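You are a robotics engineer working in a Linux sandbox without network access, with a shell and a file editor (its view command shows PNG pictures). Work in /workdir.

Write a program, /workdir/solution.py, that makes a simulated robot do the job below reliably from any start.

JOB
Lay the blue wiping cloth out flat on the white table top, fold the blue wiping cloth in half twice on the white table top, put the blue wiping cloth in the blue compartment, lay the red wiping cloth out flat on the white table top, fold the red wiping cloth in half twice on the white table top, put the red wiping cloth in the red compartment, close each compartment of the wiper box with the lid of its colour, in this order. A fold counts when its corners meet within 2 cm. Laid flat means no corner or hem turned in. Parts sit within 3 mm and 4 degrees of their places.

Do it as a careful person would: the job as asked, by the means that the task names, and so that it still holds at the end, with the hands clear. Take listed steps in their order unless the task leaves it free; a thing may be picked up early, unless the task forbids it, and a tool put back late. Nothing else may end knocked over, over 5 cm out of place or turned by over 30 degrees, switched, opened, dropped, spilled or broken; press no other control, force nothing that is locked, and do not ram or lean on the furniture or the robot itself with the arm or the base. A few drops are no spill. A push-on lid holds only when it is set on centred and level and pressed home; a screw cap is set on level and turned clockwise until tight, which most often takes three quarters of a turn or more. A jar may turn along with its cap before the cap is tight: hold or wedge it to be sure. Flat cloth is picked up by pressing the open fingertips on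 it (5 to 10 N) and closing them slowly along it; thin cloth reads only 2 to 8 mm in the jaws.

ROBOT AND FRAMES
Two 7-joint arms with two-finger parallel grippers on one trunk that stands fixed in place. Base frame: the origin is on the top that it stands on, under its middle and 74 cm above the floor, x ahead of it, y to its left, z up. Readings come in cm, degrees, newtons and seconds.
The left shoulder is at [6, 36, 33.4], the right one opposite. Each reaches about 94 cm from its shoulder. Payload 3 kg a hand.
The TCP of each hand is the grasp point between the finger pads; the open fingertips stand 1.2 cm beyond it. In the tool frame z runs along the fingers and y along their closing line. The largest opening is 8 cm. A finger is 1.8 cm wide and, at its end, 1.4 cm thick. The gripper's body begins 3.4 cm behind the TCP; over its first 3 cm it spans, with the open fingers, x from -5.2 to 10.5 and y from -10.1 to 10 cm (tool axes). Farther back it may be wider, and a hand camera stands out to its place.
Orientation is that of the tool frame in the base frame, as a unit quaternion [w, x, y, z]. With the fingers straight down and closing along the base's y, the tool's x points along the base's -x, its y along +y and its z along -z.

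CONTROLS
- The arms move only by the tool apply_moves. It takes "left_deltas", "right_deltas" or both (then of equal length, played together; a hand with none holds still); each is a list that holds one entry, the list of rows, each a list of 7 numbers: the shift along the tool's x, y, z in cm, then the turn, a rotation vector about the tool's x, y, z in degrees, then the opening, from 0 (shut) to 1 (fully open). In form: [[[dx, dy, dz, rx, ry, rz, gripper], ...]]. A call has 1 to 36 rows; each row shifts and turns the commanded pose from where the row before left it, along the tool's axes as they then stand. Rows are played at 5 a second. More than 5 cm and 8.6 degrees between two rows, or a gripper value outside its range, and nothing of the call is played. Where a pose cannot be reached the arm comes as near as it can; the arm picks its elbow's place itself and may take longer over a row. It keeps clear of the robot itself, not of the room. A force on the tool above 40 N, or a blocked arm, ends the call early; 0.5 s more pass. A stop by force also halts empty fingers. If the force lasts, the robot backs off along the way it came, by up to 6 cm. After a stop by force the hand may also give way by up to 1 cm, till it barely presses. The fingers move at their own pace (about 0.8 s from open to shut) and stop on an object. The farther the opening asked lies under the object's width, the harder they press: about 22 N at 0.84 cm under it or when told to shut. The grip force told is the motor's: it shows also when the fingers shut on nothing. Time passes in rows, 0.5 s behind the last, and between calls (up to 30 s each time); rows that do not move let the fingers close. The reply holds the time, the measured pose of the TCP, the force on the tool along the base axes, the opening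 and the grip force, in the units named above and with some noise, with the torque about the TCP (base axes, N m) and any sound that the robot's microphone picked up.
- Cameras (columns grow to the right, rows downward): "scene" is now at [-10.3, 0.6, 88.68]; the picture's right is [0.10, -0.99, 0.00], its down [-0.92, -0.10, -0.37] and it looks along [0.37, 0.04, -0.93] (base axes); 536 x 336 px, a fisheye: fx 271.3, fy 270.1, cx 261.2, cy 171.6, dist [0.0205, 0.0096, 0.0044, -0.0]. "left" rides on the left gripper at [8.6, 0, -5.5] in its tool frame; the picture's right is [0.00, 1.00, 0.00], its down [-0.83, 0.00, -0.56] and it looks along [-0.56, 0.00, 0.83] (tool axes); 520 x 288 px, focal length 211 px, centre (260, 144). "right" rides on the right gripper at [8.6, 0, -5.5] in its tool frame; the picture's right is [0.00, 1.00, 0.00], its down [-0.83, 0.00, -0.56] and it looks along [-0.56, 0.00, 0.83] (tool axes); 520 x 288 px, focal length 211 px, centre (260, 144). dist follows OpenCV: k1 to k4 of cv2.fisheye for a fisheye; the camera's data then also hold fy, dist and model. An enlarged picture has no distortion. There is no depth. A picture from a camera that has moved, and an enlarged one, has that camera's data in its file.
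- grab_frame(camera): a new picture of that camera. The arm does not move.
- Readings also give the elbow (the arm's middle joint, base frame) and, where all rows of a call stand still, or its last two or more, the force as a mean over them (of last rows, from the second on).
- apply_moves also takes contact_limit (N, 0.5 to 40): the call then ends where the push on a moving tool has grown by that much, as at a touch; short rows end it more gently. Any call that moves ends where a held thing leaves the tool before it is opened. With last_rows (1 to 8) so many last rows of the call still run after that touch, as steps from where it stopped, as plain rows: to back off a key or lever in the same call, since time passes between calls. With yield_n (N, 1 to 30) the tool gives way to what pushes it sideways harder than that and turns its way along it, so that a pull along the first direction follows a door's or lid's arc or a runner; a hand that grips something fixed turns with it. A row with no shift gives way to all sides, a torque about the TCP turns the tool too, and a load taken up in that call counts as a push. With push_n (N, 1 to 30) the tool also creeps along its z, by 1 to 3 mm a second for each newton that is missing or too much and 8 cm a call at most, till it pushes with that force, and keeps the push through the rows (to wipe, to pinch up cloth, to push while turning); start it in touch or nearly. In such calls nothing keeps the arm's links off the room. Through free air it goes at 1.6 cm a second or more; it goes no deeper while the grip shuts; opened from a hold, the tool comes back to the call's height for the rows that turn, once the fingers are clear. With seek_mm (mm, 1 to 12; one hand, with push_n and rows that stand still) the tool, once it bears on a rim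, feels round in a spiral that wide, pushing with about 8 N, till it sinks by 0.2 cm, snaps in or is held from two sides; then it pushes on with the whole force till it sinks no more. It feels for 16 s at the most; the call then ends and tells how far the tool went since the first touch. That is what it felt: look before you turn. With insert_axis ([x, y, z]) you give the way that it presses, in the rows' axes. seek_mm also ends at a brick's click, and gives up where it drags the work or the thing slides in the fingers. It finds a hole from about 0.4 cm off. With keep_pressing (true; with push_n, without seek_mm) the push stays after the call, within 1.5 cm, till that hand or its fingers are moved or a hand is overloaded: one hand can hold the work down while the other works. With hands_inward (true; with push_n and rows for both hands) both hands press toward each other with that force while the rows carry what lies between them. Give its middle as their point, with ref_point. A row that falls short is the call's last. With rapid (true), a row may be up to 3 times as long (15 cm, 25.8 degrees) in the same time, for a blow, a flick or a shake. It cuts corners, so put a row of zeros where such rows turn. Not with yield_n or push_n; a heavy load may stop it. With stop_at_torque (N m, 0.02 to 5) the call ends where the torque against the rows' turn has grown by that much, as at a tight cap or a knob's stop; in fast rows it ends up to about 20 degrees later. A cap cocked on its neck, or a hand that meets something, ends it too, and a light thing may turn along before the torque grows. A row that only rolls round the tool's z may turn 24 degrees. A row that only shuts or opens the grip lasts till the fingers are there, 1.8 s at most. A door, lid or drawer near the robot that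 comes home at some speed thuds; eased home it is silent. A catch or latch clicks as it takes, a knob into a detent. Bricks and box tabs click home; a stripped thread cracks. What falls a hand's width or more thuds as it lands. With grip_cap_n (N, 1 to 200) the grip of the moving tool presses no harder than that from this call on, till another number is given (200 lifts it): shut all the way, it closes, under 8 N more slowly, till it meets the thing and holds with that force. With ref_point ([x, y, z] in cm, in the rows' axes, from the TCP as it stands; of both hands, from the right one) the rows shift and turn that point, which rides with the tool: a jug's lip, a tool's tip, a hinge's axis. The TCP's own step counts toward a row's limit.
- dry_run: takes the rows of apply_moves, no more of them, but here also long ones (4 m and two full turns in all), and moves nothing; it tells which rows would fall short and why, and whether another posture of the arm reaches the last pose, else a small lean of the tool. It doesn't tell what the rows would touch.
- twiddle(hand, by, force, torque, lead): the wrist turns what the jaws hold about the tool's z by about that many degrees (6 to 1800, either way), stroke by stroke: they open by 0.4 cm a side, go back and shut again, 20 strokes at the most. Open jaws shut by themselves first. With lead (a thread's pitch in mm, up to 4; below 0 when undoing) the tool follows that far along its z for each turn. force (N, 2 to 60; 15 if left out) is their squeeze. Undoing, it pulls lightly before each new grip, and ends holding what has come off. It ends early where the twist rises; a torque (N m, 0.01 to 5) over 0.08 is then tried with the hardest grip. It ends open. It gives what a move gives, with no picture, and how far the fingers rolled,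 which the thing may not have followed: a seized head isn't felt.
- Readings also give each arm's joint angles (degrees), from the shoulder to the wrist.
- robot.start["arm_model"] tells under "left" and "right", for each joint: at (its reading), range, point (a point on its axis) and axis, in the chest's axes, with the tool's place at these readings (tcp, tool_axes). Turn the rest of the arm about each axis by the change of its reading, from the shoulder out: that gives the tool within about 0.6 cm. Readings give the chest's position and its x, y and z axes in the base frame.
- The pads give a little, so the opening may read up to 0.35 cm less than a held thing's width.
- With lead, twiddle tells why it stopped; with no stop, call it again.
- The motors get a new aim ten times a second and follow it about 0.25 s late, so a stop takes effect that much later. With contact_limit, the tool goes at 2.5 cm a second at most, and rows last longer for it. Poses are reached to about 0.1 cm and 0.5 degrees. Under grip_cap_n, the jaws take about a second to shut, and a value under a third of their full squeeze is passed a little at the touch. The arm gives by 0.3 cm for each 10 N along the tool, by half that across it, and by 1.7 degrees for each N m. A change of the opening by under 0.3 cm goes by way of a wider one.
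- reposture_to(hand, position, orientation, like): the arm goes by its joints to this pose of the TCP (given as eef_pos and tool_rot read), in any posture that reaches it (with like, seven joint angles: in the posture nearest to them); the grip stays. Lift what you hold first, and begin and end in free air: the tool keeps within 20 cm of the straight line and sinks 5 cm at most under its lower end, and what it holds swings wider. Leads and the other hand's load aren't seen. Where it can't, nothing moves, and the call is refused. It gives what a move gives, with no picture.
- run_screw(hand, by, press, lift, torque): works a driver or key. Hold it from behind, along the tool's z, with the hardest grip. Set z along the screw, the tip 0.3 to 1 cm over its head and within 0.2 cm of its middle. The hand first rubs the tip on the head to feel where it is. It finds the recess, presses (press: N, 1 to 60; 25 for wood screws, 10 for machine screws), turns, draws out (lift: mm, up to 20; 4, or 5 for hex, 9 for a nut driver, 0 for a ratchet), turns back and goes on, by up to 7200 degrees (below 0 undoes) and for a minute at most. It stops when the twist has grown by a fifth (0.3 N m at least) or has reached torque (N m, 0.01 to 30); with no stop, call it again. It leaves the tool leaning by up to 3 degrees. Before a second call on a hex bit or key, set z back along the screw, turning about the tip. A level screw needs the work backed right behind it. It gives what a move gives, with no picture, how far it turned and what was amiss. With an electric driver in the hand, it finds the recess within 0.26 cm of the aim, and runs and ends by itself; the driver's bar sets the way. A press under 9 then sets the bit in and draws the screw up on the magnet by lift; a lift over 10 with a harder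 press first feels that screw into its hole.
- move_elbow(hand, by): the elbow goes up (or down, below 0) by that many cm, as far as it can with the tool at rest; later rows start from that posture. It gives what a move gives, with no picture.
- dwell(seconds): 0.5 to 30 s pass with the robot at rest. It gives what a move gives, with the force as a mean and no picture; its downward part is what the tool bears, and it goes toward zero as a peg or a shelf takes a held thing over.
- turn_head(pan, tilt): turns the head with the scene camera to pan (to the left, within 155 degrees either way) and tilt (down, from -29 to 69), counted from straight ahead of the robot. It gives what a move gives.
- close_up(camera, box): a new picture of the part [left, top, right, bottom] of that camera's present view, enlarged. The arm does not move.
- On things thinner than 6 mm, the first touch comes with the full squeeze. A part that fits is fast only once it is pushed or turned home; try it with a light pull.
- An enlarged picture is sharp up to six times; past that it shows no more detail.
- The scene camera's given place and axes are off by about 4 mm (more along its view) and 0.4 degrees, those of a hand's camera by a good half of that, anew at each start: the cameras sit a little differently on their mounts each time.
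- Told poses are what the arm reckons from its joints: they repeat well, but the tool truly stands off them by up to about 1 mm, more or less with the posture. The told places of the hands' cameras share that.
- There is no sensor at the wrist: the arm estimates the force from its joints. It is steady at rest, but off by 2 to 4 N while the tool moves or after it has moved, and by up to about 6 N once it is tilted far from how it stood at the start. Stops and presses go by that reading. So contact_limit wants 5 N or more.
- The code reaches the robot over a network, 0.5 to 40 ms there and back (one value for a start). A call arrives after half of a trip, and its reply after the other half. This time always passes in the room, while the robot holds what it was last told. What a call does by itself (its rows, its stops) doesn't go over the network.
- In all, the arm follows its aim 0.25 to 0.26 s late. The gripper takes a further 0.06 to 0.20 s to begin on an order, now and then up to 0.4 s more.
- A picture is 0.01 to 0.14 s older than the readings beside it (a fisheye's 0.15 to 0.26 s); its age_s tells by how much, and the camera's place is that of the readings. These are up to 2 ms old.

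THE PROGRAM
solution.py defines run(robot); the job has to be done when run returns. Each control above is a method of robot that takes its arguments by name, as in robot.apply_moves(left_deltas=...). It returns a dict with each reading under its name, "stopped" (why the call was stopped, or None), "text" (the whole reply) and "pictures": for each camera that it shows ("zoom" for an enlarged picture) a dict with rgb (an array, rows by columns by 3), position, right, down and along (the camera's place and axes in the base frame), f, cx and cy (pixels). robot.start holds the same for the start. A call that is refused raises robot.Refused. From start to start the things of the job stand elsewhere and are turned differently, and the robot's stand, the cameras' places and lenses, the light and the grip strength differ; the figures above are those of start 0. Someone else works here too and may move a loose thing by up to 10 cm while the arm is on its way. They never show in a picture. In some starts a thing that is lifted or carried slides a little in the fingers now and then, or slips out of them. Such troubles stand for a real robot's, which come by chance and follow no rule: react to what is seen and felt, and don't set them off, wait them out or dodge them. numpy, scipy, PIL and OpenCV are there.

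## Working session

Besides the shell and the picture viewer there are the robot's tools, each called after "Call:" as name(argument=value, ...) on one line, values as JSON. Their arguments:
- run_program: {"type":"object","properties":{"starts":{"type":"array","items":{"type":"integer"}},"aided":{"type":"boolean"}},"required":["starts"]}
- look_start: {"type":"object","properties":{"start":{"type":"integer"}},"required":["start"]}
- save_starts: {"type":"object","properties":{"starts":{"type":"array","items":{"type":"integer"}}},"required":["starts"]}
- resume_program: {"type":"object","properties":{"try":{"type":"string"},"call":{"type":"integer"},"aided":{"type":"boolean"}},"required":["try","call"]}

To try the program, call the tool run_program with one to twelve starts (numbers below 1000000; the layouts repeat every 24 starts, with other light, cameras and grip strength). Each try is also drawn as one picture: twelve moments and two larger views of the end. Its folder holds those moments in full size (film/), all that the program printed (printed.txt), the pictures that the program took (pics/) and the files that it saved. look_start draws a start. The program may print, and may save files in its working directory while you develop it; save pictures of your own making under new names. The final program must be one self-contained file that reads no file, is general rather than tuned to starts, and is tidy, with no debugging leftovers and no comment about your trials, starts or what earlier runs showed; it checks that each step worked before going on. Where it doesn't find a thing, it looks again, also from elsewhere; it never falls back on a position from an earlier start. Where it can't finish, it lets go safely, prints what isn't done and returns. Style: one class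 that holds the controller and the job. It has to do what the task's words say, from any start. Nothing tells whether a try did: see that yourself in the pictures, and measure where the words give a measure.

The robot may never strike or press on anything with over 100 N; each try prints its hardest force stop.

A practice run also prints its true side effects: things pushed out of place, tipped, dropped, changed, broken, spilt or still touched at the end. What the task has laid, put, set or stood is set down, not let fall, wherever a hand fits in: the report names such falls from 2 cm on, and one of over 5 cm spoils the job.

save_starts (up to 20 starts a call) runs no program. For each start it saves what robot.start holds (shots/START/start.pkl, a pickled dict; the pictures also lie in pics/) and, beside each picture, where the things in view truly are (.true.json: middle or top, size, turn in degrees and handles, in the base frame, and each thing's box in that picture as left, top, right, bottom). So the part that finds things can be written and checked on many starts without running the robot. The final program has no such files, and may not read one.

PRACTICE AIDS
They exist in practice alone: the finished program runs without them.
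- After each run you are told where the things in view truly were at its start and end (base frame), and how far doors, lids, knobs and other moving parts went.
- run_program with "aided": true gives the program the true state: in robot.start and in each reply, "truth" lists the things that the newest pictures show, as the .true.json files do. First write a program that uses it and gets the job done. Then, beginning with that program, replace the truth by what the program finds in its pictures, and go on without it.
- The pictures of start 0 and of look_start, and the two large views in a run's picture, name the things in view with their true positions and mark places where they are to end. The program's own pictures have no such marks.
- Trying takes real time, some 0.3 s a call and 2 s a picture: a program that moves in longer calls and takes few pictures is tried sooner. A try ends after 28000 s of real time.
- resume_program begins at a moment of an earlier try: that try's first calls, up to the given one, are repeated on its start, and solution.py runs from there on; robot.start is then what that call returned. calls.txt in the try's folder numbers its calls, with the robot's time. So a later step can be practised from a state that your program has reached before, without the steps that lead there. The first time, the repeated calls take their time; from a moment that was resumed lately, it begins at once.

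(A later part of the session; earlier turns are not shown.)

```bash
cd /workdir && sed -n 330,640p core.py
```

```text
            middle, sides, angle = cv2.minAreaRect(outline)
            if 3.5 < min(sides) and max(sides) < 5.4 and cv2.contourArea(outline) > 0.8 * sides[0] * sides[1]:
                squares.append((np.array(middle), angle))
        facets = []
        while squares:
            found = [(*squares.pop(), (0, 0))]
            for middle, angle, cell in found:
                for turn, (di, dj) in enumerate(((1, 0), (0, 1), (-1, 0), (0, -1))):
                    expected = middle + CELL * heading(angle + 90 * turn)
                    for index, (other, other_angle) in enumerate(squares):
                        other_angle = nearest_turn(other_angle, angle, 90)
                        if np.linalg.norm(other - expected) < 0.9 and abs(other_angle - angle) < 12:
                            found.append((squares.pop(index)[0], other_angle, (cell[0] + di, cell[1] + dj)))
                            break
            middles, angles, cells = (np.array(column) for column in zip(*found))
            seen, ideal = (middles - middles.mean(0)) @ [1, 1j], (cells - cells.mean(0)) @ [1, 1j]
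            first = heading(np.angle(seen @ ideal.conj(), deg=True) if len(found) > 1 else angles[0])
            axes = np.array([first, across(first)])
            facets.append(SimpleNamespace(axes=axes, cells=cells, middles=middles,
                                          origin=middles.mean(0) - CELL * cells.mean(0) @ axes))
        return sorted(facets, key=lambda facet: -len(facet.cells))

    def borders_table(self, cloth, middle, outward):
        """Whether bare table lies beyond that side of a square of the check."""
        band = [middle + depth * outward + along * across(outward) for depth in (3.2, 4.2) for along in (-1.5, 0, 1.5)]
        return self.sample(cloth, cloth.mask, np.array(band)).sum() <= 1

    def free_hems(self, cloth):
        """Rows of flat squares along the outline, with the way into the cloth and which ends are corners."""
        hems = []
        for facet in cloth.facets:
            for way in np.array([(1, 0), (0, 1), (-1, 0), (0, -1)]):
                outward = way @ facet.axes
                along = across(outward) * (1 if across(outward)[1] > 0 else -1)
                outermost = facet.middles[facet.cells @ way == (facet.cells @ way).max()]
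                row = sorted((m for m in outermost if self.borders_table(cloth, m, outward)), key=lambda m: m @ along)
                if row:
                    corners = [self.borders_table(cloth, row[0], -along), self.borders_table(cloth, row[-1], along)]
                    hems.append(SimpleNamespace(row=row, inward=-outward, along=along, corners=corners, facet=facet))
        return hems

    def rectangle(self, cloth, cells):
        """Where the largest facet lies if it spans that many squares, and how far the outline strays from that."""
        if not cloth.facets:
            return None
        facet = cloth.facets[0]
        span = np.ptp(facet.cells, axis=0) + 1
        if sorted(span) != sorted(cells):
            return None
        middle = facet.origin + CELL * (facet.cells.min(0) + facet.cells.max(0)) / 2 @ facet.axes
        border = [np.roll([side, along], k) for k in (0, 1) for side in (-1, 1) for along in np.linspace(-1, 1, 31)]
        border = middle + (border * (span * CELL / 2 - 0.25)) @ facet.axes
        # Hems stand up a little, so the scene camera sees them farther off than the squares.
        depths = np.array([cv2.pointPolygonTest(cloth.outline, tuple(point + 0.3 * AHEAD), True) for point in border])
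        return SimpleNamespace(middle=middle, axes=facet.axes[np.argsort(-span)], squares=len(facet.cells),
                               border=border, depths=depths, lack=-depths.min(), excess=depths.max())

    def layers(self, cloth):
        """1 for a cloth that lies flat, 2 and 4 for one that is neatly folded once and twice, else 0."""
        for layers, cells, lack, excess in ((1, (6, 6), 1.2, 2.0), (2, (6, 3), 1.3, 1.4), (4, (3, 3), 1.4, 1.7)):
            shape = self.rectangle(cloth, cells)
            if shape and shape.squares >= 32 / layers and shape.lack < lack and shape.excess < excess:
                return layers
        return 0

    # ------------------------------------------------------------------ handling cloth

    def grasp_pose(self, hand, xy, closing, yaw_near=None, lean=(0, 0), gap=4):
        """The pose above a pinch that closes along that line, or None where the hand cannot work."""
        yaw = nearest_turn(bearing(closing) - 90, -70 * SIDE[hand] if yaw_near is None else yaw_near, 180)
        body = max((x * heading(yaw) + y * across(heading(yaw)))[1] for x in (-10.5, 5.2) for y in (-10, 10))
        easy = self.easy_lean(hand, xy)
        if (not 19 < np.linalg.norm(xy - SHOULDER[hand]) < 76 or abs(easy @ unit(closing)) > 12
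                or xy[0] > self.table_end - 2 or xy[1] + body > self.box_side):
            return None
        return pose(xy, 10, yaw, easy @ heading(yaw) * heading(yaw) + lean, gap)

    def cloth_shift(self, hand, cloth):
        """How well the hand's camera knows the cloth again, and how far off from where the scene camera saw it."""
        xy = self.aim[hand][:2]
        view = self.mark_cloth(self.top_view(self.picture(hand), xy - 7, xy + 6.95, 10, cloth.height), cloth.colour)
        expected = cv2.getRectSubPix(cloth.plain.astype(np.float32), (190, 190), tuple((xy - 0.05 - cloth.low) * 10))
        blurred = [cv2.GaussianBlur(layer.astype(np.float32), (0, 0), 2.5) for layer in (expected, view.plain)]
        match = cv2.resize(cv2.matchTemplate(*blurred, cv2.TM_CCOEFF_NORMED), (255, 255), interpolation=cv2.INTER_CUBIC)
        _, likeness, _, place = cv2.minMaxLoc(match)
        return likeness, (127 - np.array(place)) / 50

    def pinch(self, grasps, cloth=None, thickness=0.0, force=8, draw=0):
        """Press the open fingertips on the cloth and shut them; with a view of it, check and trim the aim first."""
        if not self.travel(grasps):
            return False
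        spots = {hand: grasp[:2] for hand, grasp in grasps.items()}
        if cloth:
            sightings = {hand: self.cloth_shift(hand, cloth) for hand in grasps}
            best, shift = max(sightings.values(), key=lambda sighting: sighting[0])
            if best < 0.7 or min(likeness for likeness, _ in sightings.values()) < 0.55:
                return False
            for hand, (likeness, own_shift) in sightings.items():
                closing = across(heading(grasps[hand][3]))
                spots[hand] = spots[hand] + shift + (likeness > 0.9) * (own_shift - shift) @ closing * closing
            self.scene_shift = np.clip(self.scene_shift + 0.5 * shift, -2, 2)
        hover = TOUCH + thickness + 0.8
        self.move({hand: [pose(xy, hover + 2), pose(z=hover)] for hand, xy in spots.items()}, step=3, hold=1)
        spots = {hand: xy + np.clip(xy - self.position(hand)[:2], -0.3, 0.3) for hand, xy in spots.items()}
        self.press(spots, force)
        for _ in range(4):
            if self.move({hand: [pose(spots[hand] + draw, self.aim[hand][2] + 0.03, gap=0)] for hand in grasps}, step=0.3):
                break
            self.move({hand: [pose(z=self.position(hand)[2] + 0.1, gap=0)] for hand in grasps})
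        self.move({hand: [pose(z=self.position(hand)[2] + 1.5, gap=0)] for hand in grasps})
        return self.holding(grasps)

    def press(self, spots, force):
        """Lower hands that hover just over these spots until each bears on the cloth with about that force."""
        def load(hand):
            give = self.position(hand)[2] - self.aim[hand][2]
            return (give / GIVE + self.state[hand + "_wrist_force"][2]) / 2

        wanted = {hand: force + np.clip(load(hand), -4, 4) for hand in spots}
        steps = {hand: 0.8 if load(hand) < 5 else 0 for hand in spots}
        for _ in range(6):
            self.move({hand: [pose(xy, max(0.8, self.aim[hand][2] - steps[hand]))] for hand, xy in spots.items()}, step=0.3)
            steps = {hand: (wanted[hand] - load(hand)) * GIVE * 1.2 for hand in spots}
            if all(abs(step) < 0.08 for step in steps.values()):
                break

    def holding(self, hands):
        return all(self.width(hand) > EMPTY for hand in hands)

    def let_go(self):
        """Set whatever the hands still hold down on the work place, and open them."""
        shut = [hand for hand in HANDS if self.aim[hand][6] < 1]
        if not shut:
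            return
        if any(self.holding([hand]) and self.aim[hand][2] > 7 for hand in shut):
            shift = (self.table_end - 20, self.lane) - np.mean([self.aim[hand][:2] for hand in shut], 0)
            self.move({hand: [pose(self.aim[hand][:2] + shift), pose(z=5)] for hand in shut}, step=3)
        self.move({hand: [pose(gap=6), pose(z=max(self.aim[hand][2], 10))] for hand in shut})

    def lead_pair(self, stations, splay=0, **options):
        """Lead both hands, as far apart as they are, through poses of their middle; at a yaw of 0 they stand abreast."""
        apart = self.aim["left"][:2] - self.aim["right"][:2]
        half = np.linalg.norm(apart) / 2 - 0.05
        paths = {hand: [] for hand in HANDS}
        for station, hand in product(stations, HANDS):
            outward = SIDE[hand] * across(heading(station[3]))
            yaw = self.aim[hand][3] + station[3] - bearing(-across(apart))
            paths[hand].append(pose(station[:2] + half * outward, station[2], yaw, station[4:6] + splay * outward, station[6]))
        return self.move(paths, **options)

    def carry_pair(self, goal, splay=0):
        """Lift what both hands hold and carry it, evenly taut, to that pose of their middle."""
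        start = (self.aim["left"] + self.aim["right"]) / 2
        start[3] = bearing(across(self.aim["right"][:2] - self.aim["left"][:2]))
        stations = np.linspace(start, goal, 7)
        stations[:, :2] = start[:2] + np.linspace(0, 1, 7)[:, None] ** 1.5 * (goal - start)[:2]
        stations[:, 2] = np.interp(range(7), [0, 4], [start[2], goal[2]])
        return self.lead_pair(stations[1:], splay, hold=3) and self.holding(HANDS)

    def release_pair(self, station, way, splay=0):
        """Open both hands and move them on, so that the rear fingers stroke the pinched edge flat."""
        self.held_edge = way
        return self.lead_pair([pose(station[:2] + ahead * way, station[2] - lower, station[3], share * station[4:6], 3.2)
                               for ahead, lower, share in ((0.5, 0, 1), (3, 0.2, 0.4), (6, 0.3, 0))], splay, step=1.3)

    def draw_in(self, length, height, y, splay=0, turn=0):
        """Let that length of cloth hang just past the table's far edge and draw it in: the edge wipes its hems out."""
        edge = np.array([self.table_end, y])
        if not self.carry_pair(pose(edge + 4 * AHEAD, length + 3.5, 0, (-10, 0), 0), splay):
            return False
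        ramp = ((4, 0.65 * length), (-0.1 * length, 0.4 * length), (-0.5 * length, height + 0.08 * length))
        stations = [pose(edge + x * AHEAD, z, 0, (-20, 0), 0) for x, z in ramp]
        if turn:
            pivot = edge - (length - 2) * AHEAD - 14 * LEFT
            stations += [pose(pivot + 14 * across(heading(yaw)), height, yaw, -20 * heading(yaw), 0)
                         for yaw in np.linspace(0, turn, 5)]
        else:
            stations += [pose(edge - (length - 1.5) * AHEAD, height, 0, (length - 35, 0), 0)]
        stations += [stations[-1] + pose(-6 * heading(turn), 0, 0, (0, 0), 0)]
        return self.lead_pair(stations, splay, step=2.5) and self.release_pair(stations[-1], -heading(turn), splay)

    @staticmethod
    def arm_room(right, left):
        """How near either hand comes to the line from the other shoulder to its hand."""
        shares = np.linspace(0, 1, 40)[:, None]
        return min(np.linalg.norm(SHOULDER[hand] + shares * (own - SHOULDER[hand]) - other, axis=1).min()
                   for hand, own, other in (("right", right, left), ("left", left, right)))

    def hem_plan(self, hem):
        """Pinches for both hands on a free hem, well apart and clear of its corners; None if there is no room."""
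        length = (hem.row[-1] - hem.row[0]) @ hem.along
        corners = np.logical_or(hem.corners, length > 22.5)
        insets = np.where(corners, 2.2, -1.3)
        spots = [middle - 1.4 * hem.inward + inset * hem.along
                 for middle, inset in zip((hem.row[0], hem.row[-1]), insets * (1, -1))]
        right, left = max(spots, spots[::-1], key=lambda pair: self.arm_room(*pair))
        room, along = self.arm_room(right, left), unit(left - right)
        splay = np.clip(2 * (21 - room), 0, 15)
        yaw = nearest_turn(bearing(along), 90, 360)
        grasps = {hand: self.grasp_pose(hand, xy, hem.inward, yaw - 90 - 90 * SIDE[hand], SIDE[hand] * splay * along)
                  for hand, xy in zip(HANDS, (right, left))}
        if room < (12 if along[1] > 0.5 and right[0] + left[0] > 72 else 13.8):
            return None
        if any(grasp is None for grasp in grasps.values()):
            return None
        aside = (insets[1] - insets[0]) * (hem.along @ along) * 1.5      # lays a whole side hem where both hands reach it
        worth = length + len(hem.row) + 4 * sum(hem.corners) + 2 * along[1] + 5 * hem.inward @ self.held_edge
        return SimpleNamespace(grasps=grasps, splay=splay, aside=aside, worth=worth)

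    def spread_crosswise(self):
        """Lay down what hangs between both hands, away from the robot, so that its free hems come to face the robot."""
        apart = np.linalg.norm(self.aim["left"][:2] - self.aim["right"][:2])
        lean = np.interp(apart, [28, 40], [20, 32])
        stations = [pose((self.table_end - 9 - before, self.lane + 1), 1.3 + height, 0,
                         (np.interp(height, [14, 26], [20, lean]), 0), 0) for before, height in 0.9 * np.array(LAY)]
        return (self.carry_pair(stations[0] + pose((0, 0), 3, 0, (0, 0), 0)) and self.lead_pair(stations, step=3)
                and self.release_pair(stations[-1], AHEAD))

    def single_grasps(self, hand, cloth, origin, least=0):
        """Pinches behind the tips that lie far from the origin, best first. A corner that is pinched itself stays creased."""
        grasps = []
        corners = [hem.row[end] for hem in self.free_hems(cloth) for end in (0, -1) if hem.corners[end]]
        for tip in cv2.convexHull(cv2.approxPolyDP(cloth.outline, 1.0, True))[:, 0]:
            ring = tip + 5.5 * heading(np.arange(0, 360, 5)).T
            covered = ring[self.sample(cloth, cloth.mask, ring) > 0]
            if len(covered) < 6:
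                continue
            inward = unit(covered.mean(0) - tip)
            spot = tip + 5.5 * inward
            # Cloth rises between the fingers best when they close along its weave.
            weave = [axis for facet in cloth.facets for axis in facet.axes
                     if np.linalg.norm(facet.middles - spot, axis=1).min() < 5]
            closing = max(weave, key=lambda axis: abs(axis @ across(inward)), default=across(inward))
            grasp = self.grasp_pose(hand, spot, closing, self.outward_yaw(hand, inward))
            sure = any(np.linalg.norm(tip - corner) < 4.5 for corner in corners)
            if grasp is not None and np.linalg.norm(spot - origin) > least:
                worth = np.linalg.norm(tip - origin) + 4 * sure - 0.12 * max(18, len(covered))
                grasps.append((worth + 2 * self.chance.random(), grasp))
        return [grasp for _, grasp in sorted(grasps, key=lambda entry: -entry[0])]

    @staticmethod
    def outward_yaw(hand, inward):
        """The yaw that has the hand's camera over the tip of the cloth, as far as the wrist turns."""
        return -SIDE[hand] * np.clip(nearest_turn(-SIDE[hand] * bearing(inward), 70, 360), 20, 120)

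    def pinch_tip(self, hand, grasps):
        """Take the best of these pinches, and try it again with wider jaws if they come up empty."""
        return bool(grasps) and any(self.pinch({hand: np.r_[grasps[0][:6], gap]}, thickness=0.2) for gap in (4, 5.2, 7))

    def open_up(self, cloth):
        """Trail the cloth out from one of its tips, take its tail in the other hand and spread it crosswise."""
        grasps = self.single_grasps("right", cloth, cloth.middle + 2 * (self.held_edge - LEFT if self.rectangle(cloth, (3, 3)) else LEFT))
        if not self.pinch_tip("right", grasps):
            return False
        end = np.array([self.table_end - 16, self.lane - 25])
        trail = [pose(end + 1.5 * before * LEFT, 1.3 + 1.3 * height) for before, height in LAY]
        hang = [pose((max(grasps[0][0], 44), grasps[0][1]), 20, lean=(0, 0)),
                pose(end + 25 * LEFT, 43, 90), pose(trail[0][:2], 41)]
        if not (self.move({"right": hang}, step=4, hold=4) and self.move({"right": trail}, step=3.5)):
            return False
        cloth = self.find_cloth(cloth.colour)
        tails = cloth and self.single_grasps("left", cloth, end, 15)
        return self.pinch_tip("left", tails) and self.spread_crosswise()

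    def stroke(self, square):
        """Stroke outward over each place where the edge of a nearly flat cloth is turned in."""
        done = []
        for depth, point in sorted(zip(square.depths, square.border), key=lambda entry: entry[0]):
            if depth > -1.2 or any(np.linalg.norm(point - other) < 8 for other in done):
                continue
            done.append(point)
            outward = unit(point - square.middle)
            hand = min(HANDS, key=lambda hand: abs(np.linalg.norm(point - SHOULDER[hand]) - 50))
            start = self.grasp_pose(hand, point - min(16, 5 - 2 * depth) * outward, across(outward), gap=0)
            if start is not None and self.travel({hand: start}):
                self.move({hand: [pose(z=TOUCH + 1)]})
                self.move({hand: [pose(z=TOUCH + 0.2), pose(point + outward), pose(z=3)]}, step=0.8)
            self.park()
        return bool(done)

    def clear_work_place(self, colour, cloth):
        """Set the other cloth aside if it is in the way and there is room; tell whether anything was tried."""
        outline = self.rough_outline(colour)
        aside = np.array([self.table_end - 17, self.lane - 42])
        if outline is None or not ((outline[:, 0] > 18) & (outline[:, 1] > self.lane - 26)).any():
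            return False
        if cloth.outline[:, 1].min() < self.lane - 31 or cloth.middle[1] < self.lane - 12:
            return False
        spot = outline.mean(0)
        spot = SHOULDER["right"] + unit(spot - SHOULDER["right"]) * max(21, np.linalg.norm(spot - SHOULDER["right"]))
        if self.pinch({"right": self.grasp_pose("right", spot, across(spot - SHOULDER["right"]), 40, gap=7)}, thickness=0.4, force=3):
            via = SHOULDER["right"] + 24 * AHEAD
            self.move({"right": [pose(z=12), pose(via, 14, 0, self.easy_lean("right", via) * 1.2),
                                 pose(aside + 4 * AHEAD, 14, lean=(0, 0)), pose(aside, 5)]})
        return True

    def smooth(self, cloth, misses):
        """Spread the cloth from a free hem, by choice the one across from the last; else open it up."""
        plans = list(filter(None, map(self.hem_plan, self.free_hems(cloth))))
        if not plans or misses > 2:
            return self.open_up(cloth)
        plan = max(plans, key=lambda plan: plan.worth + 8 * (1 + misses) * self.chance.random())
        return self.pinch(plan.grasps, cloth) and self.draw_in(27, 2.4, self.lane + 1 + plan.aside, plan.splay)

    def fold(self, cloth, layers):
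        """Lift the cloth by both ends of its middle line and lay the two hanging halves down together."""
        if layers == 1:
            shape = self.rectangle(cloth, (6, 6))
            crease, reach, gap, splay = max(shape.axes, key=lambda axis: abs(axis[1])), 13.2, 4, 0
        else:
            shape = self.rectangle(cloth, (6, 3))
```

```bash
cd /workdir && sed -n 640,890p core.py; cat dev.py; cat tools/exp_f2.py
```

```text
            shape = self.rectangle(cloth, (6, 3))
            crease, reach, gap, splay = shape.axes[1], 6.1, self.gap2, 16
        crease = crease * np.sign(crease[1])
        grasps = {hand: self.grasp_pose(hand, shape.middle + reach * SIDE[hand] * crease, across(crease),
                                        bearing(crease) - 90 - 90 * SIDE[hand], splay * SIDE[hand] * crease, gap)
                  for hand in HANDS}
        if any(grasp is None for grasp in grasps.values()) or self.arm_room(*(grasps[hand][:2] for hand in HANDS)) < 11:
            return False
        if not self.pinch(grasps, cloth, 0.2 * (layers - 1), 10):
            return False
        if layers == 1:     # the strip is turned so that both hands reach its own middle line
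            return self.draw_in(13, 2.6, self.lane + 6, turn=45)
        return self.draw_in(13, 3, self.lane, splay)

    def stow(self, cloth):
        """Take the folded cloth by its spine and draw it, always borne from below, over the wall into its compartment."""
        seat = self.find_seat(cloth.colour)
        if not seat:
            return False
        pad = self.rectangle(cloth, (3, 3))
        spine = max(*pad.axes, *-pad.axes, key=lambda axis: axis @ self.held_edge)
        lean = np.linalg.norm(self.easy_lean("left", seat.middle))
        grasp = self.grasp_pose("left", pad.middle + 7.2 * spine, spine, bearing(spine) - 90, -lean * across(spine), 4.8)
        if grasp is None or not self.pinch({"left": grasp}, cloth, 0.4 + lean / 100, draw=-2.4 * spine):
            return False
        way = across(heading(seat.angle))
        turn = [pose(pad.middle + 5.5 * heading(yaw + 90) + 8 * share * way, 5, yaw, lean * heading(yaw))
                for share, yaw in np.linspace((0, grasp[3]), (1, seat.angle), 5)]
        arrived = self.move({"left": turn + [pose(seat.middle + ahead * way, z) for ahead, z in STOW_LAY]}, step=1.6)
        self.held_edge = heading(self.aim["left"][3] + 90)
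        return arrived and self.move({"left": [pose(gap=2.5), pose(), pose(z=12)]}, step=1.5)

    def lies_stowed(self, colour):
        """Whether the rim of the compartment is clear and the check of the folded cloth lies even within it."""
        guess = self.seats[colour]
        camera = self.look_down(guess.middle)
        seat = self.read_seat(camera, guess)
        if not seat or seat.seen < 0.8:
            return False
        view = self.mark_cloth(self.top_view(camera, seat.middle - 10, seat.middle + 10, 10, 1.4), colour)
        lines = [np.roll([side, along], k) for k in (0, 1) for side in (-2.5, 2.5) for along in np.linspace(-6, 6, 25)]
        plain = cv2.erode(view.plain, disc(7))
        return any(np.linalg.norm(middle - seat.middle) < 3 and self.sample(view, plain, middle + lines @ facet.axes).mean() < 0.15
                   for facet in self.facets(view) for middle in facet.middles)

    def fetch_back(self, colour):
        """Lift a cloth that has come undone out of its compartment and bring it back to the work place."""
        seat = self.seats[colour]
        lean = np.linalg.norm(self.easy_lean("left", seat.middle))
        spot = seat.middle - 2 * self.chance.random() * LEFT
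        grasp = pose(spot, 12, seat.angle - 40, 1.2 * lean * heading(seat.angle - 40), 6)
        if self.pinch({"left": grasp}, thickness=0.5 + lean / 100):
            self.move({"left": [pose(z=15), pose(spot + 8 * AHEAD, 40, lean=(20, 0)),
                                pose((self.table_end - 20, self.lane), lean=(0, 0))]}, step=2.5)

    # ------------------------------------------------------------------ box and lids

    def fit_square(self, view, layer, middle, angle, side, edges=(0, 90, 180, 270)):
        """Settle a square onto the edges where a layer falls off outward; None unless they are all there."""
        turns, alongs = (grid.ravel() for grid in np.meshgrid(edges, np.linspace(-7, 7, 11), indexing="ij"))
        for reach in (2.5, 1.0, 0.5):
            outward, sideways = heading(angle + turns).T, heading(angle + turns + 90).T
            depths = np.arange(-reach, reach, 0.025)
            points = middle + (side / 2 + depths[:, None, None]) * outward + alongs[:, None] * sideways
            profiles = np.mean([self.sample(view, layer, points + slide * sideways) for slide in np.arange(-0.6, 0.7, 0.1)], 0)
            falls = profiles[:-8] - profiles[8:]
            offsets = depths[falls.argmax(0) + 4]
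            effects = np.c_[outward, -np.radians(alongs), np.full(len(turns), 0.5)]
            change = np.zeros(4)
            for tolerance in (2, 1, 0.5, 0.25, 0.12, 0.06, 0.06):
                weights = 1 / np.hypot(tolerance, offsets - effects @ change)
                change = np.linalg.lstsq(effects * weights[:, None], offsets * weights, rcond=None)[0]
            middle, angle, side = middle + change[:2], angle + change[2], side + change[3]
        seen = (np.abs(offsets - effects @ change) < 0.2) & (falls.max(0) > 0.04)
        seen = seen.reshape(len(edges), -1).mean(1).min()
        return SimpleNamespace(middle=middle, angle=angle, side=side, seen=seen) if seen > 0.5 else None

    def look_down(self, xy, z=21, yaw=0):
        """A picture of the left hand's camera from straight above that point."""
        self.move({"left": self.arc("left", pose(xy + 4 * heading(yaw), z, yaw, 34 * heading(yaw), 8), 15)}, hold=2)
        return self.picture("left")

    def read_seat(self, camera, guess):
        """The opening of a compartment, which is darker than its rim."""
        view = self.top_view(camera, guess.middle - 14, guess.middle + 14, 20, RIM)
        seat = self.fit_square(view, -view.image.min(2), guess.middle, guess.angle, OPENING)
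        return seat if seat and abs(seat.side - OPENING) < 0.6 else None

    def squares_in_sight(self, camera, colour, height):
        """Rough places of the squares of that colour: a lid, turned as its dark handle is, or a compartment."""
        view = self.top_view(camera, (0, self.lane + 10), (self.table_end + 10, self.lane + 100), 5, height)
        bright, tint = view.image.max(2), self.tint(view, colour)
        centre = (np.argwhere(disc(51)) - 25) / 5
        squares = []
        for outline in self.outlines(view, self.painted(view, colour, 0.15), 150):
            middle, sides, angle = cv2.minAreaRect(outline)
            levels = self.sample(view, bright, middle + centre)
            handle = centre[(levels < 0.8 * np.median(levels)) & (self.sample(view, tint, middle + centre) < 0.12)]
            has_handle = len(handle) > 80
            bar = bearing(np.linalg.eigh(np.cov(handle.T))[1][:, 1]) if has_handle else 0
            if 16 < min(sides) and max(sides) < 25:
                squares.append(SimpleNamespace(middle=np.array(middle), angle=nearest_turn(angle, bar, 90),
                                               side=np.mean(sides), has_handle=has_handle))
        return squares

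    def search(self, colour, has_handle):
        """Look over the box and what lies beside it, from one place after the other."""
        for x, y in ((36, 24), (28, 38), (46, 36), (36, 8)):
            camera = self.look_down(np.array([x, self.box_side + y]), 38)
            yield from (square for square in self.squares_in_sight(camera, colour, 1) if square.has_handle == has_handle)

    def find_seat(self, colour):
        """The exact place of an open compartment, or None."""
        for guess in chain([self.seats[colour]], self.search(colour, False)):
            seat = self.read_seat(self.look_down(guess.middle), guess)
            if seat:
                self.seats[colour] = seat
                return seat
        return None

    def calibrate(self):
        """See one compartment from opposite turns of the hand: what differs is the error of its camera."""
        for hand in HANDS:
            self.centre_camera(hand)
        seat = self.find_seat("blue")
        cameras = [self.look_down(seat.middle, yaw=yaw) for yaw in (90, -90)] if seat else []
        seen = [self.read_seat(camera, seat) for camera in cameras]
        if seen and all(seen):
            error = (seen[1].middle - seen[0].middle) / 2
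            nearer = (cameras[0]["position"][2] - RIM) * (1 - 2 * OPENING / (seen[0].side + seen[1].side))
            self.hand_errors["left"] += [error @ cameras[0]["right"][:2], error @ cameras[0]["down"][:2], nearer]

    def read_lid(self, camera, colour, guess, height, edges=(0, 90, 180, 270)):
        """The exact place of a lid, with the height of its plate from how large it looks."""
        view = self.top_view(camera, guess.middle - 15, guess.middle + 15, 20, height)
        chroma = view.image[..., 2 * (colour == "blue")] - view.image[..., 1]
        lid = self.fit_square(view, chroma, guess.middle, guess.angle, guess.side, edges)
        if lid:
            place = camera["position"] + (np.r_[lid.middle, height] - camera["position"]) * LID / lid.side
            lid.middle, lid.top, lid.colour = place[:2], place[2], colour
        return lid

    def find_lid(self, colour, near=None):
        """A lid as seen from straight above it, or None."""
        for guess in chain(filter(None, [near]), self.search(colour, True)):
            above = guess.middle
            for _ in range(3):
                camera = self.look_down(above)
                lids = [square for square in self.squares_in_sight(camera, colour, 3) if square.has_handle]
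                if not lids:
                    break
                lid = self.read_lid(camera, colour, lids[0], 3)
                if lid and np.linalg.norm(lid.middle - above) < 3:
                    return lid
                above = lids[0].middle
        return None

    @staticmethod
    def lid_grip(place, top, gap):
        """The pose on the handle of a lid at that place; the wrist leans along the handle, away from the shoulder."""
        yaw = nearest_turn(place.angle, bearing(place.middle - SHOULDER["left"]) - 5, 180)
        return pose(place.middle, top + 1.95, yaw, 28 * heading(yaw), gap)

    def held_lid(self, colour):
        """Where the lid in the hand is, by the three edges that the hand's camera sees; None if it is not there."""
        aim = self.aim["left"]
        guess = SimpleNamespace(middle=aim[:2], angle=aim[3], side=LID)
        if not 1 < self.width("left") < 2.5:
            return None
        return self.read_lid(self.picture("left"), colour, guess, aim[2] - 1.95, edges=(90, 180, 270))

    def move_lid(self, lid, place, top):
        """Take a lid by its handle, trim it over that place, press it down there lightly and let it go."""
        if (self.travel({"left": self.lid_grip(lid, lid.top + 5, 5)}, 15)
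                and self.move({"left": [self.lid_grip(lid, lid.top, 5)]}, step=2, contact_limit=12)
                and self.move({"left": [pose(gap=0)]}) and self.held_lid(lid.colour)):
            self.move({"left": self.arc("left", self.lid_grip(place, RIM + 4, 0), RIM + 6.5)}, step=2.5)
            self.move({"left": [self.lid_grip(place, top + 2, 0)]}, step=1.5, hold=1, contact_limit=12)
            held = self.held_lid(lid.colour)
            trim = place.middle - held.middle if held else 0
            self.move({"left": [pose(place.middle + trim, top + 3.4), pose(z=top + 1.55)]}, step=0.25, contact_limit=10)
        self.move({"left": [pose(gap=5), pose(), pose(z=15)]}, step=2.5)

    def close(self, colour):
        """Set the lid on its compartment until it is seen to sit there, centred and home."""
        seat, lid, resting = None, None, None
        for _ in range(8):
            if not lid or lid.top < 3:
                seat = self.find_seat(colour)
            lid = seat and self.find_lid(colour, lid)
            if not lid:
                return False
            if lid.top < 3 or not resting:
                resting, place, top = resting or lid, seat, RIM + LID_TOP - PLUG
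            else:
                place, top = resting, LID_TOP
            self.move_lid(lid, place, top)
            lid = self.find_lid(colour, place)
            if lid and np.linalg.norm(lid.middle - seat.middle) < 0.25 and lid.top < RIM + LID_TOP - PLUG + 0.2:
                return True
        return False

    # ------------------------------------------------------------------ the job

    def put_away(self, colour, other):
        """Look at the cloth and take the step that its shape calls for, until it lies in its compartment."""
        misses, clearings, stroked, made = 0, 0, False, 1
        for _ in range(self.rounds):
            self.park()
            cloth = self.find_cloth(colour)
            if not cloth:
                if misses > 3:
                    return False
                self.fetch_back(colour)
                misses, made = misses + 1, 1
                continue
            if other and clearings < 4 and self.clear_work_place(other, cloth):
                clearings += 1
                continue
            layers = self.layers(cloth)
            if layers > made or misses > 2:     # a shape counts only if the steps before have led to it
                layers = 0
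            square = self.rectangle(cloth, (6, 6))
            stroked = bool(square) and square.lack < 2.6 and not layers and not stroked and self.stroke(square)
            if stroked:
                continue
            made = max(1, 2 * layers)
            if layers == 4:
                worked = self.stow(cloth)
                if worked and self.lies_stowed(colour):
                    return True
            elif layers:
                worked = self.fold(cloth, layers)
            else:
                worked = self.smooth(cloth, misses % 4)
            misses = 0 if worked else misses + 1
        return False

    def run(self):
        self.call("turn_head", pan=0, tilt=58)
        self.park()
        self.survey()
        self.calibrate()
        self.put_away("blue", "red") and self.put_away("red", None) and self.close("blue") and self.close("red")
        self.park()


def run(robot):
    WiperJob(robot).run()

import time, pickle, os, traceback
def R(x, n=1):
    return str(np.round(np.asarray(x, float), n).tolist()).replace(' ', '')
class Dev(WiperJob):
    rounds = 40; cap = 1e9
    def __init__(s, robot):
        s.lf = open('log.txt', 'w'); s.t0 = time.time(); s.n = 0; s.k = 0; s.truth = {}
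        if 'left_eef_pos' not in robot.start: robot.start.update(robot.dwell(seconds=0.5))
        super().__init__(robot)
    def log(s, *a): print('[%d %.0f|%.0f]' % (s.k, s.state['time_s'], time.time() - s.t0), *a, file=s.lf, flush=True)
    def call(s, control, **a):
        s.k += 1
        if s.state['time_s'] > s.cap: raise TimeoutError
        try: r = super().call(control, **a)
        except s.robot.Refused as e: s.log('>> REFUSED', control, e); raise
        if isinstance(r.get('truth'), list): s.truth.update({t['name']: t for t in r['truth']})
        if control in ('apply_moves', 'reposture_to'):
            for h in HANDS:
                if h + '_deltas' in a or a.get('hand') == h:
                    s.log(control[:3], h[0], R(r[h + '_eef_pos'], 2), 'F', R(r[h + '_wrist_force'], 0), 'w', r[h + '_gripper_width'], 'q', R(r[h + '_joint angles'], 0).replace('.0', ''))
            if r['stopped']: s.log('>> STOP', r['stopped'][:90])
            for l in r['text'].split('\n'):
                if 'reach' in l or 'sound' in l or 'heard' in l: s.log('>> !', l[:200])
        return r
    def tru(s, colour):
        t = s.truth.get(colour + ' wiping cloth')
        if not t: return ''
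        c = np.array(t['own_corners']); d = np.sort(np.linalg.norm(c[:, None] - c, axis=2), 1)
        return 'open %.2f top %.1f pair %.1f all %.1f %s' % (t['lies_open'], t['top_z'], d[:, 1].max(), d.max(), R(c))
    def save(s, view, name, marks=()):
        im = np.clip(view.image * 190, 0, 255).astype(np.uint8)
        for p, c in marks: cv2.circle(im, tuple(int(v) for v in (np.asarray(p)[:2] - view.low) * view.scale), 4, c, -1)
        s.n += 1; cv2.imwrite('v%02d_%s.png' % (s.n, name), im.transpose(1, 0, 2)[::-1, ::-1, ::-1])
    def find_cloth(s, colour):
        c = super().find_cloth(colour)
        if c:
            t = s.truth.get(colour + ' wiping cloth')
            s.save(c, 'c%d' % s.k, [(m, (0, 255, 0)) for f in c.facets for m in f.middles] + [(p, (255, 0, 255)) for p in (t['own_corners'] if t else [])])
            q = [(k, s.rectangle(c, k)) for k in ((6, 6), (6, 3), (3, 3))]
            s.log('>> see v%02d' % s.n, 'area %.0f' % c.area, [len(f.cells) for f in c.facets], *['%s lack %.1f exc %.1f' % (k, r.lack, r.excess) for k, r in q if r], s.tru(colour))
        return c
    def cloth_shift(s, hand, cloth):
        r = super().cloth_shift(hand, cloth); s.log('> shift', hand, R(r[1], 2), '%.2f' % r[0]); return r
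    def pinch(s, grasps, *a, **k):
        r = super().pinch(grasps, *a, **k); s.log('>> pinch', r, *['%s %s w%.2f' % (h[0], R(g[[0, 1, 3]], 0).replace('.0', ''), s.width(h)) for h, g in grasps.items()]); return r
    def survey(s):
        r = super().survey(); s.log('> survey' if r else '> NO survey', s.seats and s.box_side, s.table_end); return r
    def tt(s, n):
        t = s.truth.get(n); return '%s %s yaw %s tilt %s' % (n, R(t.get('centre', t.get('top'))), t['yaw'], t.get('tilt')) if t else ''
    def read_seat(s, camera, guess):
        r = super().read_seat(camera, guess); s.log('>> seat', r and R([*r.middle, r.angle, r.side], 2), s.tt('wiper box')); return r
    def read_lid(s, camera, colour, *a, **k):
        r = super().read_lid(camera, colour, *a, **k); s.log('>> lid', r and R([*r.middle, r.angle, r.top], 2), s.tt(colour + ' lid'), s.tt('wiper box')); return r
    def calibrate(s):
        super().calibrate(); s.log('>> calib', R(list(s.hand_errors.values()), 2))
    def lies_stowed(s, colour):
        r = super().lies_stowed(colour)
        s.save(s.top_view(s.state['pictures']['left'], s.seats[colour].middle - 13, s.seats[colour].middle + 13, 10, 1.2), 'box%d' % s.k); s.log('>> inbox', r, s.tru(colour))
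        return r
    def stroke(s, q): s.log('>> stroke'); return super().stroke(q)
    def fetch_back(s, c): s.log('>> fetch'); return super().fetch_back(c)
    folding = None
    def corners(s): return np.array(s.truth[s.folding + ' wiping cloth']['own_corners'])
    def fold(s, c, n):
        s.gap2 = (4.8, 5.2, 5.6)[int(time.time() * 1000) % 3]; s.log('>> fold%d' % n, s.gap2 if n == 2 else '')
        if s.truth: s.folding = c.colour; s.c0 = s.corners()
        try: return super().fold(c, n)
        finally: s.folding = None
    def carry_pair(s, *a):
        if s.folding:
            cr = unit(s.position('left')[:2] - s.position('right')[:2]); m = (s.position('left') + s.position('right'))[:2] / 2
            s.log('> drawn', R((s.c0[:, :2] - m) @ across(cr)), R((s.c0[:, :2] - m) @ cr), R((s.corners()[:, :2] - m) @ across(cr)), R((s.corners()[:, :2] - m) @ cr))
        r = super().carry_pair(*a)
        if s.folding: s.log('> hang', s.width('right'), s.width('left'), R(s.corners()))
        return r
    def layers(s, cloth):
        r = super().layers(cloth); s.log('layers', r); return r
    film = False
    def snap(s, h):
        u = s.project(s.scene, s.position(h) - [0, 4, 3]); z = s.call('close_up', camera='scene', box=[int(u[0] - 50), int(u[1] - 42), int(u[0] + 50), int(u[1] + 42)])['pictures']['zoom']
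        s.n += 1; cv2.imwrite('z%02d.png' % s.n, z['rgb'][:, :, ::-1]); s.log('>> held', R(s.position(h)), s.width(h), s.tru(s.film))
    def move(s, paths, *a, **k):
        r = super().move(paths, *a, **k)
        h = list(paths)[-1]
        if s.film and s.aim[h][6] < 1 and len(paths[h]) > 1: s.snap(h)
        return r
def run(robot):
    P = dict(gap=5.6, reach=6.1, F=10, rows=8, splay=16, off=0, seed=0, seed_to=0, wait=True); P.update(dict(seed=3))
    s = Dev(robot); s.park(); s.survey(); col = P.get('col', 'blue'); c = s.find_cloth(col); q = s.rectangle(c, (6, 3))
    for h in HANDS: s.centre_camera(h)
    crease = q.axes[1] * np.sign(q.axes[1][1]); L = across(crease)
    C0 = lambda: np.array(s.truth[col + ' wiping cloth']['own_corners'])
    order = np.argsort(C0()[:, :2] @ L); C = lambda: C0()[order]
    c0 = C(); splay = P['splay']
    g = {h: s.grasp_pose(h, q.middle + P['reach'] * SIDE[h] * crease + P['off'] * L, L, bearing(crease) - 90 - 90 * SIDE[h], splay * SIDE[h] * crease, P['seed'] or P['gap']) for h in HANDS}
    s.travel(g); sh = {h: s.cloth_shift(h, c)[1] for h in HANDS}; m = np.mean(list(sh.values()), 0)
    sp = {h: g[h][:2] + m + (sh[h] - m) @ L * L for h in HANDS}
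    s.move({h: [pose(sp[h], 5), pose(z=2.4)] for h in HANDS}, step=3, hold=1)
    sp = {h: 2 * sp[h] - s.position(h)[:2] for h in HANDS}
    def rep(n): s.log('>>', n, s.width('right'), s.width('left'), 'drawn', R((C() - c0)[:, :2] @ L), 'side', R((C() - c0)[:, :2] @ crease))
    if P['seed']:
        s.press(sp, P['F']); s.move({h: [pose(z=s.aim[h][2] + .03, gap=P['seed_to'])] for h in HANDS}, step=0.2); rep('seed')
        s.move({h: [pose(z=2.3), pose(z=2.4, gap=P['gap'])] for h in HANDS}, hold=2); rep('open')
    s.press(sp, P['F']); s.log('>> aim', *[R([(s.position(h)[:2] - c0[:, :2].mean(0)) @ L, s.position(h)[2], s.state[h + '_wrist_force'][2]], 2) for h in HANDS])
    s.move({h: [pose(z=s.aim[h][2] + (0 if P['wait'] else 0.005 * i), gap=v) for i, v in enumerate(np.linspace(P['gap'], 0, P['rows'] + 1)[1:], 1)] for h in HANDS}); rep('closed')
    s.move({h: [pose(z=3.1)] for h in HANDS})
    s.draw_in(13, 3, s.lane, splay); X = C(); X[:, :2] -= X[:, :2].mean(0)
    s.log('>> end xy %.1f' % np.linalg.norm(X[:, None, :2] - X[:, :2], axis=2).max(), R(X))
def run(robot):
    P = dict(gap=5.6, reach=6.1, F=10, rows=8, splay=16, off=0, seed=0, seed_to=0, wait=True); P.update(PARAMS)
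    s = Dev(robot); s.park(); s.survey(); col = P.get('col', 'blue'); c = s.find_cloth(col); q = s.rectangle(c, (6, 3))
    for h in HANDS: s.centre_camera(h)
    crease = q.axes[1] * np.sign(q.axes[1][1]); L = across(crease)
    C0 = lambda: np.array(s.truth[col + ' wiping cloth']['own_corners'])
    order = np.argsort(C0()[:, :2] @ L); C = lambda: C0()[order]
    c0 = C(); splay = P['splay']
    g = {h: s.grasp_pose(h, q.middle + P['reach'] * SIDE[h] * crease + P['off'] * L, L, bearing(crease) - 90 - 90 * SIDE[h], splay * SIDE[h] * crease, P['seed'] or P['gap']) for h in HANDS}
    s.travel(g); sh = {h: s.cloth_shift(h, c)[1] for h in HANDS}; m = np.mean(list(sh.values()), 0)
    sp = {h: g[h][:2] + m + (sh[h] - m) @ L * L for h in HANDS}
    s.move({h: [pose(sp[h], 5), pose(z=2.4)] for h in HANDS}, step=3, hold=1)
    sp = {h: 2 * sp[h] - s.position(h)[:2] for h in HANDS}
    def rep(n): s.log('>>', n, s.width('right'), s.width('left'), 'drawn', R((C() - c0)[:, :2] @ L), 'side', R((C() - c0)[:, :2] @ crease))
    if P['seed']:
        s.press(sp, P['F']); s.move({h: [pose(z=s.aim[h][2] + .03, gap=P['seed_to'])] for h in HANDS}, step=0.2); rep('seed')
        s.move({h: [pose(z=2.3), pose(z=2.4, gap=P['gap'])] for h in HANDS}, hold=2); rep('open')
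    s.press(sp, P['F']); s.log('>> aim', *[R([(s.position(h)[:2] - c0[:, :2].mean(0)) @ L, s.position(h)[2], s.state[h + '_wrist_force'][2]], 2) for h in HANDS])
    s.move({h: [pose(z=s.aim[h][2] + (0 if P['wait'] else 0.005 * i), gap=v) for i, v in enumerate(np.linspace(P['gap'], 0, P['rows'] + 1)[1:], 1)] for h in HANDS}); rep('closed')
    s.move({h: [pose(z=3.1)] for h in HANDS})
    s.draw_in(13, 3, s.lane, splay); X = C(); X[:, :2] -= X[:, :2].mean(0)
    s.log('>> end xy %.1f' % np.linalg.norm(X[:, None, :2] - X[:, :2], axis=2).max(), R(X))
```

```bash
cd /workdir && ls; ls runs 2>/dev/null | tail -20; cat tools/f2stat.py tools/lg.sh; python3 tools/f2stat.py 040; for r in 031 032 033 034 035 036 037 038 039 041; do d=$(ls -d */${r}_start* | head -1); echo $d $(grep -o "P.update(.*" $d/solution.py); grep -E ">> (aim|closed|end|seed)" $(find $d -name log.txt) | cut -c1-170; done
```

```text
base.py
core.py
dev.py
exp.py
old
pics
runs
shots
solution.py
start0
tools
view
033_start7
034_start7
035_start7
036_start7
037_start7
038_start7
039_start7
040_start0
040_start1
040_start12
040_start14
040_start18
040_start2
040_start21
040_start3
040_start4
040_start5
040_start7
040_start9
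041_start3
import sys,glob,re,numpy as np,json
for d in sorted(glob.glob(f'/workdir/runs/{sys.argv[1]}_*'),key=lambda d:int(d.split('start')[1])):
    on=False
    for l in open(d+'/log.txt'):
        if '>> fold2' in l: on=True; o=d.split('start')[1]+' g'+l.split()[-1]
        elif on and '> drawn' in l:
            a,b,c,e=[np.array(json.loads(x)) for x in l.split()[-4:]]; i=np.argsort(a)
            o+=' pre %s dr %s sd %s'%tuple(str(np.round(v[i],1).tolist()).replace(' ','') for v in (a,c-a,e-b))
        elif on and '> hang' in l: o+=' w'+','.join(l.split()[4:6])
        elif on and '>> see' in l:
            on=False; C=np.array(json.loads(l.split()[-1]))[i]; C[:,:2]-=C[:,:2].mean(0)
            print(o,l.split()[4],'xy %.1f'%np.linalg.norm(C[:,None,:2]-C[:,:2],axis=2).max(),str(np.round(C,1).tolist()).replace(' ',''))
# lg.sh RUN [pattern] [width] [starts..]
R=$1; P=${2:->>}; W=${3:-190}; shift 3 2>/dev/null && L="$@" || L=""
if [ -z "$L" ]; then D=$(ls -dv /workdir/runs/${R}_*); else D=$(for s in $L; do echo /workdir/runs/${R}_start$s; done); fi
for d in $D; do echo "== $(basename $d)"; grep -E "$P" $d/log.txt | sed 's/stopped in//; s/out of reach, approached as far as the arm can//; s/; the commanded.*//; s/ (the reading.*//; s/|[0-9]*\] >*/]/' | cut -c1-$W; done
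0 g5.6 pre [-15.0,-14.7,14.3,14.6] dr [1.3,1.5,-2.9,-3.2] sd [-0.3,-0.3,0.5,0.7] w0.4,0.37 v11 xy 5.2 [[2.4,-1.4,0.1],[0.7,-0.9,0.1],[-1.1,0.9,0.2],[-2.0,1.3,0.1]]
2 g5.2 pre [-14.7,-14.3,14.7,14.9] dr [2.1,3.0,-2.4,-3.0] sd [0.1,0.4,0.7,1.1] w0.25,0.4 v18 xy 2.6 [[1.2,-0.4,0.8],[-1.3,0.3,0.3],[0.7,-0.3,0.7],[-0.6,0.5,0.1]]
3 g5.6 pre [-14.9,-14.7,14.6,15.0] dr [2.0,1.9,-2.5,-4.2] sd [0.0,0.0,-0.1,1.0] w0.33,0.39 v08 xy 2.1 [[0.4,0.4,0.5],[-0.1,0.6,0.8],[0.5,-1.2,0.1],[-0.9,0.2,0.1]]
3 g4.8 pre [-15.2,-14.3,14.6,14.6] dr [0.3,1.6,-0.9,-2.4] sd [-1.3,-0.4,0.3,1.1] w0.15,0.24 v19 xy 15.0 [[3.8,-5.4,-0.3],[-3.6,5.4,1.8],[3.6,-6.5,-0.2],[-3.7,6.6,0.1]]
4 g4.8 pre [-15.0,-14.5,14.4,14.9] dr [1.8,1.7,-1.4,-1.4] sd [0.1,0.1,-0.2,-0.2] w0.28,0.23 v17 xy 6.7 [[-2.0,2.9,0.1],[1.8,-2.5,0.8],[-1.8,1.9,0.1],[2.1,-2.4,0.2]]
7 g5.2 pre [-15.1,-14.7,14.3,14.9] dr [2.3,3.2,-1.5,-1.6] sd [0.4,0.7,-0.3,-0.2] w0.23,0.38 v08 xy 2.1 [[0.7,0.0,0.2],[-1.2,0.8,0.5],[0.5,-0.5,0.2],[-0.1,-0.3,0.1]]
7 g5.6 pre [-14.4,-14.1,14.8,15.4] dr [2.9,2.8,-1.7,-1.7] sd [0.2,0.2,-0.5,-0.5] w0.68,0.34 v22 xy 3.0 [[-1.0,0.4,1.7],[-0.8,0.1,0.4],[0.1,0.2,0.1],[1.8,-0.8,1.1]]
12 g5.2 pre [-14.6,-14.1,15.0,15.0] dr [2.0,3.0,-2.3,-2.3] sd [0.5,0.7,-0.3,-0.5] w0.32,0.83 v11 xy 2.2 [[0.7,-0.0,0.9],[-1.1,0.7,1.4],[0.7,-0.5,0.4],[-0.2,-0.1,0.4]]
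18 g5.2 pre [-14.6,-14.5,14.5,14.7] dr [2.1,3.1,-1.9,-1.9] sd [0.4,0.7,0.1,0.2] w0.25,0.8 v18 xy 2.1 [[0.4,0.0,0.7],[-0.8,1.0,1.0],[0.7,-0.6,0.5],[-0.1,-0.5,0.2]]
21 g5.2 pre [-14.7,-13.9,14.7,15.1] dr [1.9,2.5,-1.9,-2.0] sd [0.2,0.6,0.2,0.1] w0.3,0.34 v09 xy 2.1 [[0.9,0.2,0.7],[-0.9,-0.1,2.1],[1.0,-0.6,0.3],[-1.0,0.4,0.7]]
runs/031_start4
runs/032_start7
[14 150|37] >> closed 2.93 2.93 drawn [1.5,-1.6,-1.5,1.6] side [-0.2,0.0,0.1,-0.2]
[18 162|88] >> closed 0.34 0.68 drawn [3.2,-2.4,-2.6,3.4] side [-0.8,0.2,0.2,-0.6]
runs/033_start7
[12 151|48] >> closed 0.42 0.34 drawn [1.9,-1.6,-1.6,1.9] side [0.1,0.9,1.0,0.2]
runs/034_start7
[12 151|41] >> closed 0.3 0.84 drawn [1.7,-1.7,-1.7,1.7] side [-0.0,0.3,0.4,0.1]
runs/035_start7 P.update(dict())
runs/036_start7 P.update(dict(tip=5,over=0.5))
runs/037_start7 P.update(dict())
[10 146|24] >> aim [0.09,1.67,7.5] [0.19,1.59,8.9]
[11 150|43] >> closed 0.23 0.19 drawn [1.4,-1.7,-1.9,1.7] side [-0.0,0.0,0.1,-0.0]
runs/038_start7 P.update(dict(gap=5.2))
[11 147|29] >> aim [0.06,1.66,10.1] [0.22,1.58,10.1]
[12 155|69] >> closed 0.61 0.34 drawn [2.1,-2.0,-2.0,2.1] side [-0.1,0.6,0.8,0.1]
runs/039_start7
runs/041_start3 P.update(dict(seed=3))
[13 218|33] >> seed 0.0 0.24 drawn [0.9,1.3,-0.8,-1.8] side [0.2,0.5,0.9,1.6]
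[16 222|41] >> aim [0.01,1.58,6.5] [-0.08,1.64,9.7]
[17 226|57] >> closed 0.39 0.39 drawn [2.5,3.4,-2.4,-5.2] side [-0.1,0.5,0.9,2.4]
[21 236|118] >> end xy 4.5 [[1.4,-1.4,0.7],[-0.8,0.1,1.3],[1.2,-0.5,0.1],[-1.6,1.9,0.1]]
```

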